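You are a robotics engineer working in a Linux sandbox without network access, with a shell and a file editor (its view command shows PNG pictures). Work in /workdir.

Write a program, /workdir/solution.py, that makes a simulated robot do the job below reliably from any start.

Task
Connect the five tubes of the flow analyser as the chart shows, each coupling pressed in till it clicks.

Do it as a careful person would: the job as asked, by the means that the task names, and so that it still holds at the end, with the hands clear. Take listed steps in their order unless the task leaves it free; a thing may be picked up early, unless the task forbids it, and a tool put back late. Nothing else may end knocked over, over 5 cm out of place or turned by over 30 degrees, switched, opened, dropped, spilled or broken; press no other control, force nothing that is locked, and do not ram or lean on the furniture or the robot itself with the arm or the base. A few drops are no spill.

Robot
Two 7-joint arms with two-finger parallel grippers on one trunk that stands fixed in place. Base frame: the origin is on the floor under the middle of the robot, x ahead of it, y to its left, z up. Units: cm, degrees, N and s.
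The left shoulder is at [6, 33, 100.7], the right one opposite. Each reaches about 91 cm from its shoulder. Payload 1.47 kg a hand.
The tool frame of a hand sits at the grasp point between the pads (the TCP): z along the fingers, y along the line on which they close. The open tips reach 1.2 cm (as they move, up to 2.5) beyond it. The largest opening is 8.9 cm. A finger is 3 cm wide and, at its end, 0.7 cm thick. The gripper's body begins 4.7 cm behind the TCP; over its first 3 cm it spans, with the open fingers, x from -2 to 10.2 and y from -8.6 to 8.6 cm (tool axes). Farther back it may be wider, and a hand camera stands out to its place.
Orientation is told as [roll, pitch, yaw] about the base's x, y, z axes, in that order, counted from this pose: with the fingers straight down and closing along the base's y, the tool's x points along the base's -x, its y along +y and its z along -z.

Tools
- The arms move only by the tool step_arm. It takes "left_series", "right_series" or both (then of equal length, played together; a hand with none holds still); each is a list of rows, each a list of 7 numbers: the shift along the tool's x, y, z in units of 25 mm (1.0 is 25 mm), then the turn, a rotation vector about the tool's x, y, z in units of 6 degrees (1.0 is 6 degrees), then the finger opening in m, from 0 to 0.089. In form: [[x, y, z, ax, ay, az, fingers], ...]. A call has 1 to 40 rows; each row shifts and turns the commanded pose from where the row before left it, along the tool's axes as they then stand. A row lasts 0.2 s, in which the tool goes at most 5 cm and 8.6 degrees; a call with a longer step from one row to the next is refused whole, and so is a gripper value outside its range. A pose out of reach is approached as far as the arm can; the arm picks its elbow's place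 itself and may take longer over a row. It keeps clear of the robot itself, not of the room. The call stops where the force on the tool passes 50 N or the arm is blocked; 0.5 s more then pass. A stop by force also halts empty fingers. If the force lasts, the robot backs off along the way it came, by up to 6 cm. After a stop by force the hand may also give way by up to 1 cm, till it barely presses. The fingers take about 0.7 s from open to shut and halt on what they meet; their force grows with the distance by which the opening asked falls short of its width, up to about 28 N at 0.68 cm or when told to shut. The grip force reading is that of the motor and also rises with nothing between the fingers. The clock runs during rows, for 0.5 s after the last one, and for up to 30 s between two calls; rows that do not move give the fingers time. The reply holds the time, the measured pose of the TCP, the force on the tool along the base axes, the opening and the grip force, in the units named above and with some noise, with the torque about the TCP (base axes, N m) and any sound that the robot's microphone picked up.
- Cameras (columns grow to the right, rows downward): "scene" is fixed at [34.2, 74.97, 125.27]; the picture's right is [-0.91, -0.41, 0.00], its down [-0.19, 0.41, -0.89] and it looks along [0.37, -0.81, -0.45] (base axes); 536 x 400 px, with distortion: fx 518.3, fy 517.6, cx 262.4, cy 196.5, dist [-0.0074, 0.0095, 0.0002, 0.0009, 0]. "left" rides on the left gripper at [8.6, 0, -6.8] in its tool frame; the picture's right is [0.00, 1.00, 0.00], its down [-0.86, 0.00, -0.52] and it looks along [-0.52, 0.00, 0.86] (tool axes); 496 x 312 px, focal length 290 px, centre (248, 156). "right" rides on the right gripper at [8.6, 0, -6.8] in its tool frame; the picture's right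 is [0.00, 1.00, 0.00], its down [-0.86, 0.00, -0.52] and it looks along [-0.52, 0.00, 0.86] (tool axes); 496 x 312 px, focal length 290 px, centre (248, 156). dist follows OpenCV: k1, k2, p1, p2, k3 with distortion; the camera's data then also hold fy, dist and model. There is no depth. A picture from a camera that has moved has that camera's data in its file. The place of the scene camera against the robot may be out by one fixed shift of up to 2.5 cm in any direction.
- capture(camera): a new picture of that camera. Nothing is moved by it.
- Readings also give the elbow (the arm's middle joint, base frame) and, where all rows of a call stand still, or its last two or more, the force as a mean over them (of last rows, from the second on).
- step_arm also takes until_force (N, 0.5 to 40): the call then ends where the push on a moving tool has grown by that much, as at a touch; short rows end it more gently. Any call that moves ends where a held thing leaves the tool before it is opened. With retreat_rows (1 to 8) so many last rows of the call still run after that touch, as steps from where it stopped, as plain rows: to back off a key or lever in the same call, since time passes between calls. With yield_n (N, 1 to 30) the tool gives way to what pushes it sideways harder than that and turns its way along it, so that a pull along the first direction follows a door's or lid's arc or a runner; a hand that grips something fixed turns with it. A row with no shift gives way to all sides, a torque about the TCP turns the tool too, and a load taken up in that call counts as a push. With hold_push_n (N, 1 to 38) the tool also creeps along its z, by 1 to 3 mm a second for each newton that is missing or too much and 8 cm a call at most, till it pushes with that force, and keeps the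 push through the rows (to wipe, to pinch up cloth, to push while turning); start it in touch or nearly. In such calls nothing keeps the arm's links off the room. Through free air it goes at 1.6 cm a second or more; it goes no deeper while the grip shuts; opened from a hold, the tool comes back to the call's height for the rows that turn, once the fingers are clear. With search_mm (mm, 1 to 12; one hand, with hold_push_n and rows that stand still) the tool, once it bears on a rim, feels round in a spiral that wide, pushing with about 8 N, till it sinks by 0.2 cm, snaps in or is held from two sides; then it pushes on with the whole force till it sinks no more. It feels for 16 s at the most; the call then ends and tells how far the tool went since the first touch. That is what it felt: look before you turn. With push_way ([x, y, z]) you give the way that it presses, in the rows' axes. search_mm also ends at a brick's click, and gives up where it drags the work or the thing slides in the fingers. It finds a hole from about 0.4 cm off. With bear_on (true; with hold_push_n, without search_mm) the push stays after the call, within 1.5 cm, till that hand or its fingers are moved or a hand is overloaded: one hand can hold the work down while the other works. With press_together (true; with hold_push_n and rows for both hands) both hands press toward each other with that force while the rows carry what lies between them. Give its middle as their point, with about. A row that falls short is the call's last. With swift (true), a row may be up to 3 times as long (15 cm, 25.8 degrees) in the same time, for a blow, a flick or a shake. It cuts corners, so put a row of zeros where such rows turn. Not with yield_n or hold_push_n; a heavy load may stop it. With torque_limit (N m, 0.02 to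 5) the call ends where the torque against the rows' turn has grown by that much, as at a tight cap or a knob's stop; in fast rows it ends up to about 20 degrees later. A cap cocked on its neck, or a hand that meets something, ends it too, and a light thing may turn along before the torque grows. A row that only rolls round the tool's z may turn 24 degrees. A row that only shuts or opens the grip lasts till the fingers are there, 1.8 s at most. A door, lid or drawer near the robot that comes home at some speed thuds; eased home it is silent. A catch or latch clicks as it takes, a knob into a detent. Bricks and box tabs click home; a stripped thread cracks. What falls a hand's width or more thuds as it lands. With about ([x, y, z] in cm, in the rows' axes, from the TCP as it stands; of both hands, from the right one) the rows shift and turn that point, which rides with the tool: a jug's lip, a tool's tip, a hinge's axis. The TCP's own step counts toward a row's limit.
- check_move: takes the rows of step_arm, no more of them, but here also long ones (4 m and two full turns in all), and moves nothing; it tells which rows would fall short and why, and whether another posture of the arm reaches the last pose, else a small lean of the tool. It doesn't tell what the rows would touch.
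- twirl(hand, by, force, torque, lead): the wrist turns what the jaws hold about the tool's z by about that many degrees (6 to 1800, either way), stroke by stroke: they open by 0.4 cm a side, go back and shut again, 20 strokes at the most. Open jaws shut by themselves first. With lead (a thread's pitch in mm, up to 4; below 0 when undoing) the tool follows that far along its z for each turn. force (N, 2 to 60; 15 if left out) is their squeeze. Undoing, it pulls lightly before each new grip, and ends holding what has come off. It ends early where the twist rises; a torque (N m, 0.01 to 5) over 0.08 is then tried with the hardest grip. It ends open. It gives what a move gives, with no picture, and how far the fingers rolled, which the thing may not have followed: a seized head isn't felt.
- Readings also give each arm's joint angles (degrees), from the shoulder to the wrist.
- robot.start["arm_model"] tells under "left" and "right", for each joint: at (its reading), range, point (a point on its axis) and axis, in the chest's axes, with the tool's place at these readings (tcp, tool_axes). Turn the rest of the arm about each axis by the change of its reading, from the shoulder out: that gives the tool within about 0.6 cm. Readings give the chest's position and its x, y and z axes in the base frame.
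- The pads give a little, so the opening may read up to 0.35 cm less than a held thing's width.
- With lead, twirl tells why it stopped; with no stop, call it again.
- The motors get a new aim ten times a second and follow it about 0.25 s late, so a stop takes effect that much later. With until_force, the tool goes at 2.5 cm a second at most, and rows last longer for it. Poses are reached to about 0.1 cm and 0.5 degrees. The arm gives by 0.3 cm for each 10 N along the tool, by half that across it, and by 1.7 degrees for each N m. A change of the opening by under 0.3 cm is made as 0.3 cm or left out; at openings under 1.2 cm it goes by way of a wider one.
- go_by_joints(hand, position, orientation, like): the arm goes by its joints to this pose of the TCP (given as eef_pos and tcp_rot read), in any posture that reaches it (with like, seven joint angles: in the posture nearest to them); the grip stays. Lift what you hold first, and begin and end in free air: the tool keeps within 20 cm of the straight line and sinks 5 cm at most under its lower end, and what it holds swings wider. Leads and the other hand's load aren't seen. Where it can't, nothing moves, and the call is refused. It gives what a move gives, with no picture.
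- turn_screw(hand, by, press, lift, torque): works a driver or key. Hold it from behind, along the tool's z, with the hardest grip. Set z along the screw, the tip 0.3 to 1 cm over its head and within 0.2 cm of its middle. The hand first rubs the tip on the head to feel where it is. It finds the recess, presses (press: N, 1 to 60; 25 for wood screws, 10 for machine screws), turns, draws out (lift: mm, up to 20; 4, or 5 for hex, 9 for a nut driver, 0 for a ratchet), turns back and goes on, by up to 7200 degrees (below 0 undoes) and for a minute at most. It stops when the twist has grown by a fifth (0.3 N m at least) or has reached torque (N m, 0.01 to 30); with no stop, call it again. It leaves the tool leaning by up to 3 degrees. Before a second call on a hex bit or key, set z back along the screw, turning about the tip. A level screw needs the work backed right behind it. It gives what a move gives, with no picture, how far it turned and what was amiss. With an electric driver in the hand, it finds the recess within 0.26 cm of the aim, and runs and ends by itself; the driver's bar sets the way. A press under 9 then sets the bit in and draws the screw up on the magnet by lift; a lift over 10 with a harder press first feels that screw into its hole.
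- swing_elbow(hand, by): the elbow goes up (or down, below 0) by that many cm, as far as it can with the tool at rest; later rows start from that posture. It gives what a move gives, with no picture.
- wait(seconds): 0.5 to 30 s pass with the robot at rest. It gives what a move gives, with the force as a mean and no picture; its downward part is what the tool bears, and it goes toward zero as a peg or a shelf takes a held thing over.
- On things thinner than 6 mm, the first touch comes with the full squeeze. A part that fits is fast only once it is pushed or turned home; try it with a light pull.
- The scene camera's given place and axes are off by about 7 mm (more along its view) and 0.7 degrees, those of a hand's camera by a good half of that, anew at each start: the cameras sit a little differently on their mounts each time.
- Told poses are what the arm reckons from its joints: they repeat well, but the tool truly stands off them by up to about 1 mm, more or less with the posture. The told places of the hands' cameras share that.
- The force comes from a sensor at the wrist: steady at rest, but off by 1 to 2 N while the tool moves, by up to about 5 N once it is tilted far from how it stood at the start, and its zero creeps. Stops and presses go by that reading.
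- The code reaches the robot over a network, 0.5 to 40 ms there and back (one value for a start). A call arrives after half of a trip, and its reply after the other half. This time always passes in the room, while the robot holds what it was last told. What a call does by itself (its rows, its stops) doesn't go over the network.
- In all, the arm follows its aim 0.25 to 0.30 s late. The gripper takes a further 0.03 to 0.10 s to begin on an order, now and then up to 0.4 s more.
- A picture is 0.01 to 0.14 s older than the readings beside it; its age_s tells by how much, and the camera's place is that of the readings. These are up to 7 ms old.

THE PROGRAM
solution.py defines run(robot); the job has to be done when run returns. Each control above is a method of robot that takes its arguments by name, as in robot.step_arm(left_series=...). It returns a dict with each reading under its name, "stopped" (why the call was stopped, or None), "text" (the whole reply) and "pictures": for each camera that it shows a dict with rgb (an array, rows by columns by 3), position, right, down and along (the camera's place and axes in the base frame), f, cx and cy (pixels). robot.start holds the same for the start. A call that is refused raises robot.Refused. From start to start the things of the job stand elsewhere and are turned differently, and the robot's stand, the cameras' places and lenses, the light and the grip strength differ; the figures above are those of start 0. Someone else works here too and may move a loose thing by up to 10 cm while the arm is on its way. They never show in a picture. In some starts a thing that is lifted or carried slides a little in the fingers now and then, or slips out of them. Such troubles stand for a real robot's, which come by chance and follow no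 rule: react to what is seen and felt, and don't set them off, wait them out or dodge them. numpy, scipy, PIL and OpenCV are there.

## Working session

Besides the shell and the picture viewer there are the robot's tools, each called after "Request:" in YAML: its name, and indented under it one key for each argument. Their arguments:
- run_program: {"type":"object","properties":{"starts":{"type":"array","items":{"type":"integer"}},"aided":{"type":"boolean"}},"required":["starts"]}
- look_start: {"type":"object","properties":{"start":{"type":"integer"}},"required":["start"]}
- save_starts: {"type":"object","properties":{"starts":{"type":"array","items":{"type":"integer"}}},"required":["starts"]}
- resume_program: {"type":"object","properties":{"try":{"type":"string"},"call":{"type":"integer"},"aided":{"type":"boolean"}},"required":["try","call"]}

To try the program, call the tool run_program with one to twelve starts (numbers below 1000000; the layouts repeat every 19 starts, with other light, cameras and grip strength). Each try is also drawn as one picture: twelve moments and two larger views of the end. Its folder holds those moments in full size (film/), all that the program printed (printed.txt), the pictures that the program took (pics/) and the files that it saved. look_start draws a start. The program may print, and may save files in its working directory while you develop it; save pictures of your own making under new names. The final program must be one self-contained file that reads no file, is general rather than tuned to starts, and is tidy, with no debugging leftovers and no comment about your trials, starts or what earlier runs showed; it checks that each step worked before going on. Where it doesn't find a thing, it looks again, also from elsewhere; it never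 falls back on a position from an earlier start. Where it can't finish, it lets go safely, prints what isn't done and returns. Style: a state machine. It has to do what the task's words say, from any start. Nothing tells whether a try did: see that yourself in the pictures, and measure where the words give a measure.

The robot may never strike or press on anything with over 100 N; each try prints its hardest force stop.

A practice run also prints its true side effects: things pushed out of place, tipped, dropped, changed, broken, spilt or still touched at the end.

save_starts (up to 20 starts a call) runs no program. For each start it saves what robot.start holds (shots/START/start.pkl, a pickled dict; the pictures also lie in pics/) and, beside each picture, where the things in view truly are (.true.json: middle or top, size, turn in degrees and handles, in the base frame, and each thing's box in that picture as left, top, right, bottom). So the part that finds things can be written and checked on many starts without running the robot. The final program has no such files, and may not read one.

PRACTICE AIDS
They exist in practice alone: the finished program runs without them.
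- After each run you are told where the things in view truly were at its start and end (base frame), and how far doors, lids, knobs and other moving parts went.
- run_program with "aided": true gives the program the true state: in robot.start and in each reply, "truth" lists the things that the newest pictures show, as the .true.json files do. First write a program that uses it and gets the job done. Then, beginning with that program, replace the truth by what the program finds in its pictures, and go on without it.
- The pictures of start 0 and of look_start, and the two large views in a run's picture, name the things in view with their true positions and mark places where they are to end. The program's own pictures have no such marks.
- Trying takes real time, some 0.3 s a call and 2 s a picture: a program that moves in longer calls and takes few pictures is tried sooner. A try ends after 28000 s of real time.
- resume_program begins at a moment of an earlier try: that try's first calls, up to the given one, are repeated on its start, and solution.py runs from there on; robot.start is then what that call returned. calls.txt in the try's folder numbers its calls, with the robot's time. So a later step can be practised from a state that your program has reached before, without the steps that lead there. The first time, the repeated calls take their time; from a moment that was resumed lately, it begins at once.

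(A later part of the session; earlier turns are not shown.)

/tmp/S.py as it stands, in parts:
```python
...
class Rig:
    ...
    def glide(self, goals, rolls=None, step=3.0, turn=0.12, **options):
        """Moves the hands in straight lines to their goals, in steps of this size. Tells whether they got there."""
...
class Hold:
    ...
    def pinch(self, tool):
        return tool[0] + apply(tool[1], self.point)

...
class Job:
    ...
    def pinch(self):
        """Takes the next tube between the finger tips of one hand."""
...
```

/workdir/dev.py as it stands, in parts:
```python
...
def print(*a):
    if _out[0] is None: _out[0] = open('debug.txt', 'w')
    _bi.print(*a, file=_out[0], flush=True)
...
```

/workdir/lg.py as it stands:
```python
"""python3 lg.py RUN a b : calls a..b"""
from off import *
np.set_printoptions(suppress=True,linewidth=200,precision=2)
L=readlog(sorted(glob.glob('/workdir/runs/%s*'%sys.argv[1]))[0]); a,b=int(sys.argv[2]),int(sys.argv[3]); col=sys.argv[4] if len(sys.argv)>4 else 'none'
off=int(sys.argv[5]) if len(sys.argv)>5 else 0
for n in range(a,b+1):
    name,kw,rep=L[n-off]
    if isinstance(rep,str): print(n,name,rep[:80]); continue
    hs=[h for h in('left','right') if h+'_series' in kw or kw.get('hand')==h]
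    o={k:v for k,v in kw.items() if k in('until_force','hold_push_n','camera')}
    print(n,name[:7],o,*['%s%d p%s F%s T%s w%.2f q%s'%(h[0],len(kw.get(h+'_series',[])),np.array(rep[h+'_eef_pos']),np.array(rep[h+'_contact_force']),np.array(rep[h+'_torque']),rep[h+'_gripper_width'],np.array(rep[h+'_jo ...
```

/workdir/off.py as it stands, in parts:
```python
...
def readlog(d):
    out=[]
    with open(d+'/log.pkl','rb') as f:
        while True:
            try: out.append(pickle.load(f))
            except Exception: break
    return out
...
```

View /workdir/runs/016_start0/film.png

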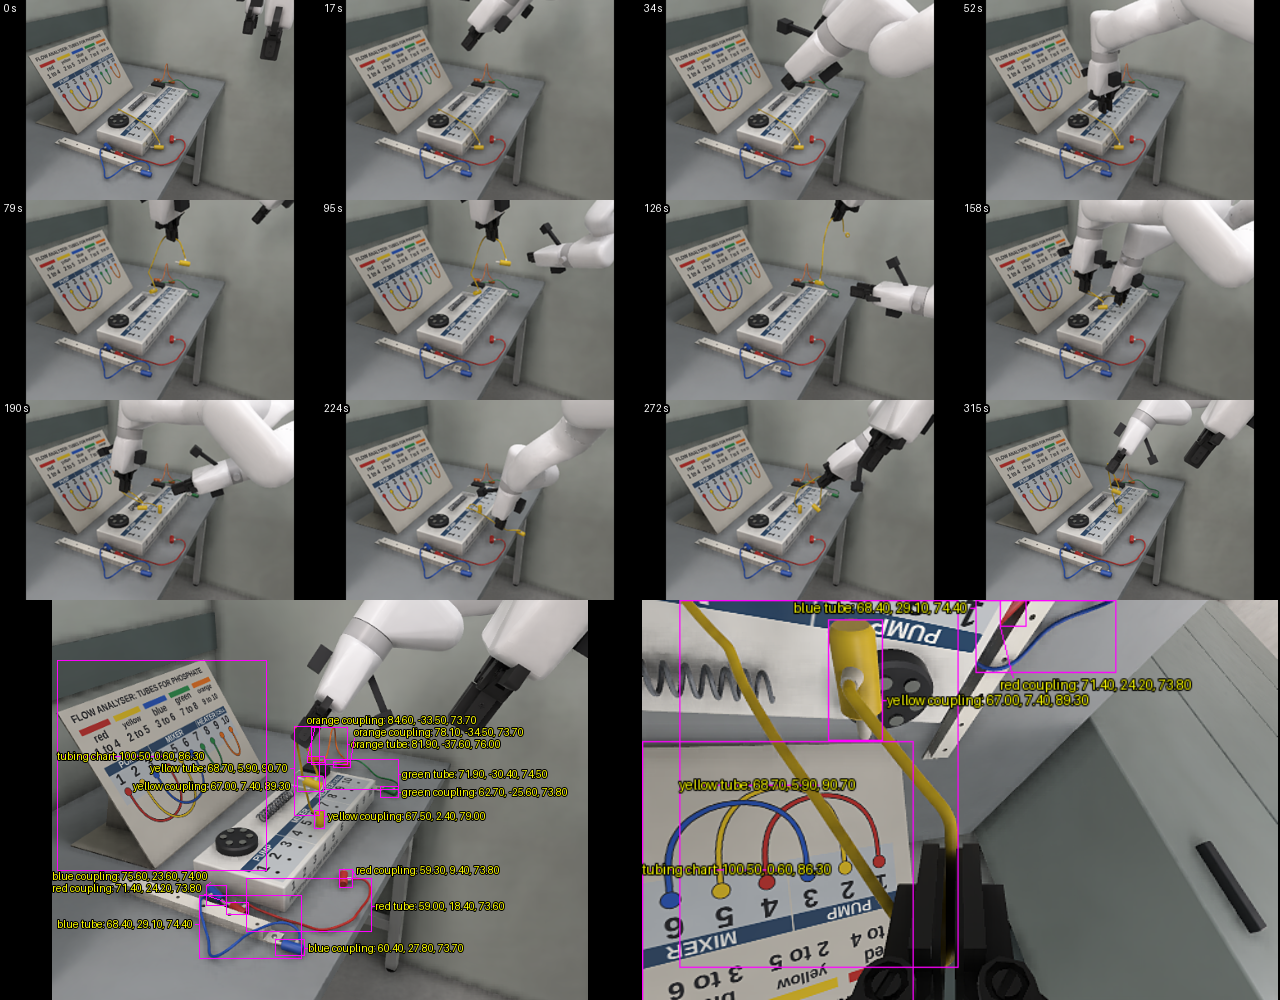

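```bash
cd /workdir && cat runs/016_start0/debug.txt | cut -c1-220 | head -120
```

```text
== find_analyser [0] t0 real0
== calibrate [3] t6 real6
== read_chart [13] t17 real21
== survey [18] t24 real30
     seated [] {'red': (61, 2), 'orange': (136, 2), 'yellow': (133, 2), 'green': (142, 1), 'blue': (92, 2)}
== pinch [35] t42 real60
     pinch yellow left at [ 0.19 12.63  0.93] cost 1.7 from_end 7.5 side -1 tilt 0 [0.   0.   1.92]
     closed w 0.27 off [-0.02  0.08  0.11]
== hoist [43] t59 real82
== inspect [46] t79 real120
     at [-0.34  5.23  9.76] pin [-0.26 -0.96 -0.09] spigot [-0.12 -0.05  0.99] vs hang [ 2.33 -0.9   2.34] len 22.5 err [ 0.04 -0.09 -0.06] tilt 85/81 yaw 164/-16.0 pin [1. 1. 0.]
== present [54] t94 real154
== inspect [57] t103 real175
     at [-7.04  2.76 13.25] pin [ 0.93 -0.15 -0.35] spigot [ 0.3  -0.26  0.92] vs hang [1.14 1.91 2.03] len 22.5 err [-0.37 -0.35  0.21] tilt 70/81 yaw 76/67.0 pin [1. 1. 0.]
== present [66] t117 real208
== take [66] t117 real209
     fit [0.55 0.89 0.93 0.7 ] moved [0.01 0.01 0.01] [-1.  2.  0.] pin [1. 1. 0. 1.]
     fit [0.95 0.97 0.93 0.97 0.95] moved [ 0.28  0.13 -0.01] [-7.  9.  0.] pin [1.   1.   0.   1.   0.84]
     fit [0.88] moved [-0.03 -0.06  0.07] [ 0. -1.  0.] pin [1.]
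     port 5 right in hand [-0.37 -0.04  1.88] slant 15 w 1.48 at [-6.92  0.59 13.45]
== carry [75] t134 real243
== plug [76] t149 real274
     fit [0.5] moved [ 0.13 -0.03  0.03] [-0. -1.  0.] pin [1.]
   [79] t152 step_arm stopped=row 6 (right hand): the force on the tool changed by as much as was asked; the  heard=None  
   [80] t156 step_arm stopped=row 5 (right hand): it sank and bears again, or is held from two sides; the com heard=None   the right tool went since the first touch: [-0.13, 0.02, -0.69]
     fit [0.62] moved [-0.02 -0.09  0.1 ] [-0. -2.  0.] pin [0.]
   [84] t161 step_arm stopped=row 7 (right hand): the force on the tool changed by as much as was asked; the  heard=None  
   [85] t168 step_arm stopped=row 5 (right hand): it sank and bears again, or is held from two sides; the com heard=None   the right tool went since the first touch: [-0.33, 0.24, -0.66]
     fit [0.38] moved [-0.03 -0.06 -0.03] [-0. -0.  0.] pin [1.]
   [89] t174 step_arm stopped=row 7 (right hand): the force on the tool changed by as much as was asked; the  heard=None  
   [90] t179 step_arm stopped=row 5 (right hand): it sank and bears again, or is held from two sides; the com heard=snap   the right tool went since the first touch: [-0.1, 0.09, -1.27]
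     port 5 right in hand [-0.32 -0.22  1.99] slant 18 w 1.48 at [-0.05  0.24  1.16]
== let_go [90] t179 real338
== inspect [93] t184 real347
     at [ 2.78 12.81  6.19] pin [ 0.    0.8  -0.61] spigot [-0.98 -0.12 -0.17] vs hang [-1.13 -0.55  1.56] len 7.5 err [-0.18 -0.21  1.73] tilt 53/84 yaw 109/106.0 pin [1.   0.85 1.  ]
== present [107] t209 real395
SETBACK the yellow coupling can't be brought where it can be taken
== recover [109] t214 real406
== survey [112] t227 real429
     seated [5] {'red': (48, 2), 'orange': (135, 2), 'yellow': (143, 2), 'green': (138, 1), 'blue': (85, 1)}
== pinch [131] t248 real459
     pinch yellow right at [-8.94  5.48 -1.75] cost 0.4 from_end 7.6 side 1 tilt 0 [0.   0.   1.57]
     closed w 0.32 off [ 0.03 -0.08  0.1 ]
== hoist [139] t264 real476
== inspect [142] t277 real506
     at [-2.06 15.67  9.53] pin [ 0.42 -0.88  0.21] spigot [-0.73 -0.19  0.65] vs hang [2.97 1.59 0.79] len 7.6 err [-0.16 -0.24  0.18] tilt 102/103 yaw 39/47.0 pin [0.91 1.   0.39]
== present [149] t286 real533
== inspect [152] t298 real567
     at [-0.65  6.84 10.86] pin [0.91 0.25 0.34] spigot [-0.33 -0.09  0.94] vs hang [ 1.75 -0.76  1.3 ] len 7.6 err [-0.09 -0.01  0.25] tilt 110/110 yaw 105/113.0 pin [0.   0.   0.42]
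== present [159] t312 real609
SETBACK the yellow coupling can't be brought where it can be taken
```

```bash
cd /workdir && cat > t_gj.py <<'E'
from off import *
rows=[]
for d in sorted(glob.glob('runs/01[3-6]*')):
    L=readlog(d); st=L[0][2]
    for n,(name,kw,rep) in enumerate(L):
        if name=='go_by_joints' and 'like' in kw:
            h=kw['hand']; q0=np.array(st[h+'_joint angles']); like=np.array(kw['like'])
            if isinstance(rep,str): rows.append((d[5:],n,h,q0,like,None,rep,0))
            else: rows.append((d[5:],n,h,q0,like,np.array(rep[h+'_joint angles']),rep['stopped'],rep['t']-st['t']))
        if not isinstance(rep,str) and 'left_eef_pos' in rep: st=rep
print(len(rows))
err=np.array([np.abs(r[5]-r[4]).max() for r in rows if r[5] is not None]); j6=np.array([r[4][5] for r in rows if r[5] is not None])
for a,b in((-100,-20),(-20,0),(0,15),(15,40),(40,200)):
    m=(j6>=a)&(j6<b); print(a,b,m.sum(),np.sort(err[m])[-8:])
for r in rows:
    if r[0][:3]=='016' and (r[5] is None or np.abs(r[5]-r[4]).max()>8): print(r[0],r[1],r[2][0],r[3].round().astype(int),r[4].round().astype(int),None if r[5] is None else r[5].round().astype(int),str(r[6])[:110])
import collections
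print(collections.Counter(r[6][:150] for r in rows if r[5] is None).most_common(5))
dq=np.array([np.abs(r[5]-r[3]).max() for r in rows if r[5] is not None]); dt=np.array([r[7] for r in rows if r[5] is not None]); print(np.polyfit(dq,dt,1))
E
python3 t_gj.py
```

```text
443
-100 -20 32 [  3.14   3.21   3.23   3.24   6.9   32.46  40.28 152.62]
-20 0 8 [0.39 1.08 1.73 2.32 2.53 2.59 3.52 6.13]
0 15 32 [1.25 1.25 1.42 1.44 1.45 1.5  1.6  2.01]
15 40 198 [ 7.74  8.02  8.04  8.14  9.06  9.21 10.   16.77]
40 200 166 [ 5.05  5.2   5.31  5.36  6.37  7.5   7.67 16.9 ]
016_start39 61 r [ 16 -13  25 147 -29  72  56] [ 38   3 -15 136  32  74 -39] [ 21   3   2 136  31  74 -39] None
016_start39 103 r [ 12  30  24 115 -67 -16  56] [  8  51  10 121 -33 -74  -2] [-21  66  51 124 -41 -37 -23] stopped (right hand): the arm was blocked (forearm on something outside); the commanded pose is now the measur
016_start39 155 r [ 34  24  13 143 -53  82 130] [ 25  18  -1 175 -12  81 125] None REFUSED it found no way there; nothing moved
016_start39 157 r [ 30  21   6 159 -33  81 128] [ 25  18  -1 175 -12  81 125] None REFUSED it found no way there; nothing moved
016_start39 158 r [ 30  21   6 159 -33  81 128] [ 28  19   3 167 -23  81 126] None REFUSED it found no way there; nothing moved
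016_start39 159 r [ 30  21   6 159 -33  81 128] [ 31  20  -9 138  29  74  -1] None REFUSED it found no way there; nothing moved
016_start39 160 r [ 30  21   6 159 -33  81 128] [ 30  21  -2 149  -2  78  63] None REFUSED it found no way there; nothing moved
016_start39 161 r [ 30  21   6 159 -33  81 128] [ 30  21   2 154 -17  79  96] None REFUSED it found no way there; nothing moved
016_start41 78 r [ -2  16  30 127  73  33  99] [ 46  -3 -25 115 -28  39  29] [ 29  -2  -9 115 -27  39  28] None
016_start41 104 l [ 10  51  45 131  -2 -46 -37] [-28  96  53 124 -59 -56 -51] [ 103   79  -58  136 -158   97 -119] None
016_start41 109 l [ 38  36   4 135 -76   4 -42] [-24  67  51 125 -56 -48  -7] [  5  50  19 120 -52 -69  18] None
016_start41 130 l [ 33  36  12 108  14  80 -11] [  29   52   -3  103  128  109 -143] None REFUSED it found no way there; nothing moved
[('REFUSED it found no way there; nothing moved', 7)]
[0.02 1.12]
```

```bash
cd /workdir
python3 lg.py 016_start0 76 92 yellow | cut -c1-260; grep -n "first touch" runs/016_start{39,41}/debug.txt | cut -c1-220; python3 - <<'E'
from off import *
L=readlog('runs/016_start0'); print(L[80][2]['text']); print(L[80][1])
E
```

```text
76 step_ar {'until_force': 9.0} l14 p[74.64 13.41 92.5 ] F[0.  0.  0.3] T[ 0.   -0.01  0.02] w0.27 q[ 16  56   5  40 -11  80  16] r14 p[67.32  2.55 86.72] F[-0.2 -0.4  0.1] T[ 0.06 -0.01  0.01] w1.48 q[  7  56  47  66 -55  68  74]   
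77 capture {'camera': 'right'}   [([69.5, 12.0, 85.4], 81, 100.0), ([67.8, 2.3, 84.4], 4, 59.0)]
78 step_ar {'until_force': 5} r6 p[67.22  2.53 83.61] F[-0.1 -0.1 -0.1] T[ 0.03 -0.02  0.01] w1.48 q[  7  57  45  69 -56  64  76]   
79 step_ar {'until_force': 3} r7 p[67.15  2.64 82.43] F[-0.7 -0.1  0. ] T[ 0.04 -0.03  0.02] w1.48 q[  8  58  44  69 -57  64  77] stopped in row 6 (right hand): the force on the tool changed  
80 step_ar {'hold_push_n': 25} r5 p[67.03  2.64 81.73] F[-0.4 -0.2  0.1] T[0.12 0.   0.03] w1.48 q[  8  58  43  69 -56  63  77] stopped in row 5 (right hand): it sank and bears again, or i  
81 step_ar {'until_force': 7.0} r10 p[67.    2.66 84.77] F[ 0.  -0.1 -0.2] T[ 0.03 -0.01  0.01] w1.48 q[  8  56  44  68 -55  66  75]   
82 capture {'camera': 'right'}   [([69.7, 12.3, 85.1], 83, 103.0), ([67.4, 2.4, 82.4], 4, 59.0)]
83 step_ar {'until_force': 5} r2 p[67.12  2.57 83.63] F[-0.3 -0.4 -0.1] T[ 0.06 -0.06  0.02] w1.48 q[  8  56  43  71 -56  62  78]   
84 step_ar {'until_force': 3} r7 p[67.19  2.49 82.48] F[-0.4 -0.3  0.4] T[ 0.08 -0.07  0.03] w1.48 q[  8  56  42  71 -57  61  78] stopped in row 7 (right hand): the force on the tool changed  
85 step_ar {'hold_push_n': 30} r5 p[66.87  2.73 81.81] F[ 0.5 -0.4  0.8] T[0.11 0.01 0.03] w1.48 q[ 10  56  40  71 -56  61  79] stopped in row 5 (right hand): it sank and bears again, or i  
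86 step_ar {'until_force': 7.0} r10 p[66.95  2.75 84.72] F[-0.4 -0.3 -0.2] T[ 0.05 -0.07  0.01] w1.48 q[ 10  54  40  70 -55  63  77]   
87 capture {'camera': 'right'}   [([69.7, 12.3, 85.1], 83, 103.0), ([67.5, 2.4, 82.4], 6, 59.0)]
88 step_ar {'until_force': 5} r2 p[67.07  2.44 83.65] F[-0.4 -0.5 -0.7] T[ 0.07 -0.1   0.03] w1.48 q[  9  55  40  71 -54  62  77]   
89 step_ar {'until_force': 3} r7 p[67.14  2.49 82.47] F[ 0.  -0.4  0.5] T[ 0.06 -0.01  0.02] w1.48 q[ 10  56  40  71 -54  60  78] stopped in row 7 (right hand): the force on the tool changed  
90 step_ar {'hold_push_n': 34} r5 p[67.04  2.64 81.21] F[1.  0.2 0.2] T[ 0.1  -0.03  0.03] w1.48 q[ 10  56  38  71 -54  59  78] stopped in row 5 (right hand): it sank and bears again, or i snap 
91 step_ar {} r2 p[67.09  2.59 81.15] F[-0.1 -0.3  0. ] T[ 0.05 -0.01  0.01] w2.28 q[ 10  56  38  71 -54  59  78]   
92 step_ar {'until_force': 7.0} r5 p[65.92  3.   84.97] F[-0.2 -0.3 -0.2] T[ 0.06 -0.03  0.01] w2.28 q[ 10  52  39  73 -52  61  78]   
runs/016_start39/debug.txt:26:   [84] t158 step_arm stopped=row 5 (right hand): it sank and bears again, or is held from two sides; the com heard=None   the right tool went since the first touch: [-0.27, -0.01, -0.7]
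runs/016_start39/debug.txt:30:   [89] t166 step_arm stopped=row 5 (right hand): it sank and bears again, or is held from two sides; the com heard=None   the right tool went since the first touch: [-0.28, -0.07, -0.77]
runs/016_start39/debug.txt:34:   [94] t174 step_arm stopped=row 5 (right hand): it sank and bears again, or is held from two sides; the com heard=snap   the right tool went since the first touch: [-0.14, -0.01, -1.23]
runs/016_start41/debug.txt:52:   [146] t286 step_arm stopped=row 5 (left hand): it sank and bears again, or is held from two sides; the comm heard=None   the left tool went since the first touch: [-0.02, 0.24, -1.02]
t: 155.9
left_eef_pos: [74.63, 13.4, 92.44]
left_tcp_rot: [-6.0, 5.1, 175.3]
left_contact_force: [0.4, -0.4, 0.5]
left_mean force: [0.1, -0.12, 0.16]
left_torque: [0.05, 0.07, 0.01]
left_gripper_width: 0.27
left_grasp_force: 28.2
left_joint angles: [16.5, 56.4, 4.7, 40.0, -11.2, 80.3, 16.1]
left_elbow: [32.11, 24.78, 112.62]
right_eef_pos: [67.03, 2.64, 81.73]
right_tcp_rot: [0.5, 16.1, 162.8]
right_contact_force: [-0.4, -0.2, 0.1]
right_mean force: [-3.21, -1.45, 9.02]
right_torque: [0.12, 0.0, 0.03]
right_gripper_width: 1.48
right_grasp_force: 27.2
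right_joint angles: [8.4, 58.4, 43.2, 68.7, -56.4, 62.9, 76.8]
right_elbow: [32.1, -25.48, 112.81]
right joints allow a turn about the tool's z of: [100.0, -250.0]
the right tool went since the first touch: [-0.13, 0.02, -0.69]
chest position: [0.01, -0.0, 100.7]
chest axes: [[1.0, 0.0, 0.0], [0.0, 1.0, 0.0], [0.0, 0.0, 1.0]]
stopped in row 5 (right hand): it sank and bears again, or is held from two sides; the commanded pose is now the measured one
{'right_series': [[0, 0, 0, 0, 0, 0, 0.0], [0, 0, 0, 0, 0, 0, 0.0], [0, 0, 0, 0, 0, 0, 0.0], [0, 0, 0, 0, 0, 0, 0.0], [0, 0, 0, 0, 0, 0, 0.0]], 'hold_push_n': 25, 'search_mm': 5, 'push_way': [-0.28066670892078777, -0.005025505793987202, 0.959792135201726]}
```

```bash
cd /workdir && sed -n 30,95p runs/016_start0/calls.txt | cut -c1-110; python3 - <<'E'
from off import *
L=readlog('runs/016_start0')
import collections
print(collections.Counter((n,tuple(r.get('pictures',{}).keys()) if not isinstance(r,str) else 'ref') for n,k,r in L))
E
ls runs/016_start0/pics | wc -l
```

```text
30 35.8 s capture
31 37.4 s go_by_joints
32 37.4 s capture
33 39.7 s go_by_joints
34 41.8 s go_by_joints
35 41.8 s capture
36 47.0 s go_by_joints
37 48.2 s step_arm
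38 51.1 s go_by_joints
39 52.4 s step_arm
40 52.4 s capture
41 55.0 s step_arm
42 57.9 s step_arm
43 59.0 s step_arm
44 61.1 s step_arm
45 72.5 s step_arm
46 78.8 s step_arm
47 80.7 s go_by_joints
48 84.1 s go_by_joints
49 84.1 s capture
50 86.0 s go_by_joints
51 86.1 s capture
52 89.8 s go_by_joints
53 93.5 s go_by_joints
54 93.5 s capture
55 94.9 s go_by_joints
56 96.7 s go_by_joints
57 102.8 s step_arm
58 104.7 s go_by_joints
59 106.7 s go_by_joints
60 106.7 s capture
61 109.1 s go_by_joints
62 109.1 s capture
63 112.0 s go_by_joints
64 114.5 s go_by_joints
65 117.1 s go_by_joints
66 117.2 s capture
67 118.9 s step_arm
68 120.9 s go_by_joints
69 125.9 s go_by_joints
70 126.0 s capture
71 129.9 s step_arm
72 129.9 s capture
73 132.6 s step_arm
74 133.7 s step_arm
75 133.7 s capture
76 148.8 s step_arm
77 148.8 s capture
78 150.7 s step_arm
79 152.5 s step_arm
80 155.9 s step_arm
81 158.4 s step_arm
82 158.5 s capture
83 159.5 s step_arm
84 161.3 s step_arm
85 168.4 s step_arm
86 171.0 s step_arm
87 171.0 s capture
88 172.0 s step_arm
89 173.9 s step_arm
90 179.1 s step_arm
91 180.2 s step_arm
92 182.3 s step_arm
93 184.3 s step_arm
94 186.4 s step_arm
95 187.7 s go_by_joints
Counter({('go_by_joints', ()): 71, ('step_arm', ()): 44, ('capture', ('right',)): 27, ('capture', ('left',)): 19, ('start', ('scene', 'right', 'left')): 1})
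98
```

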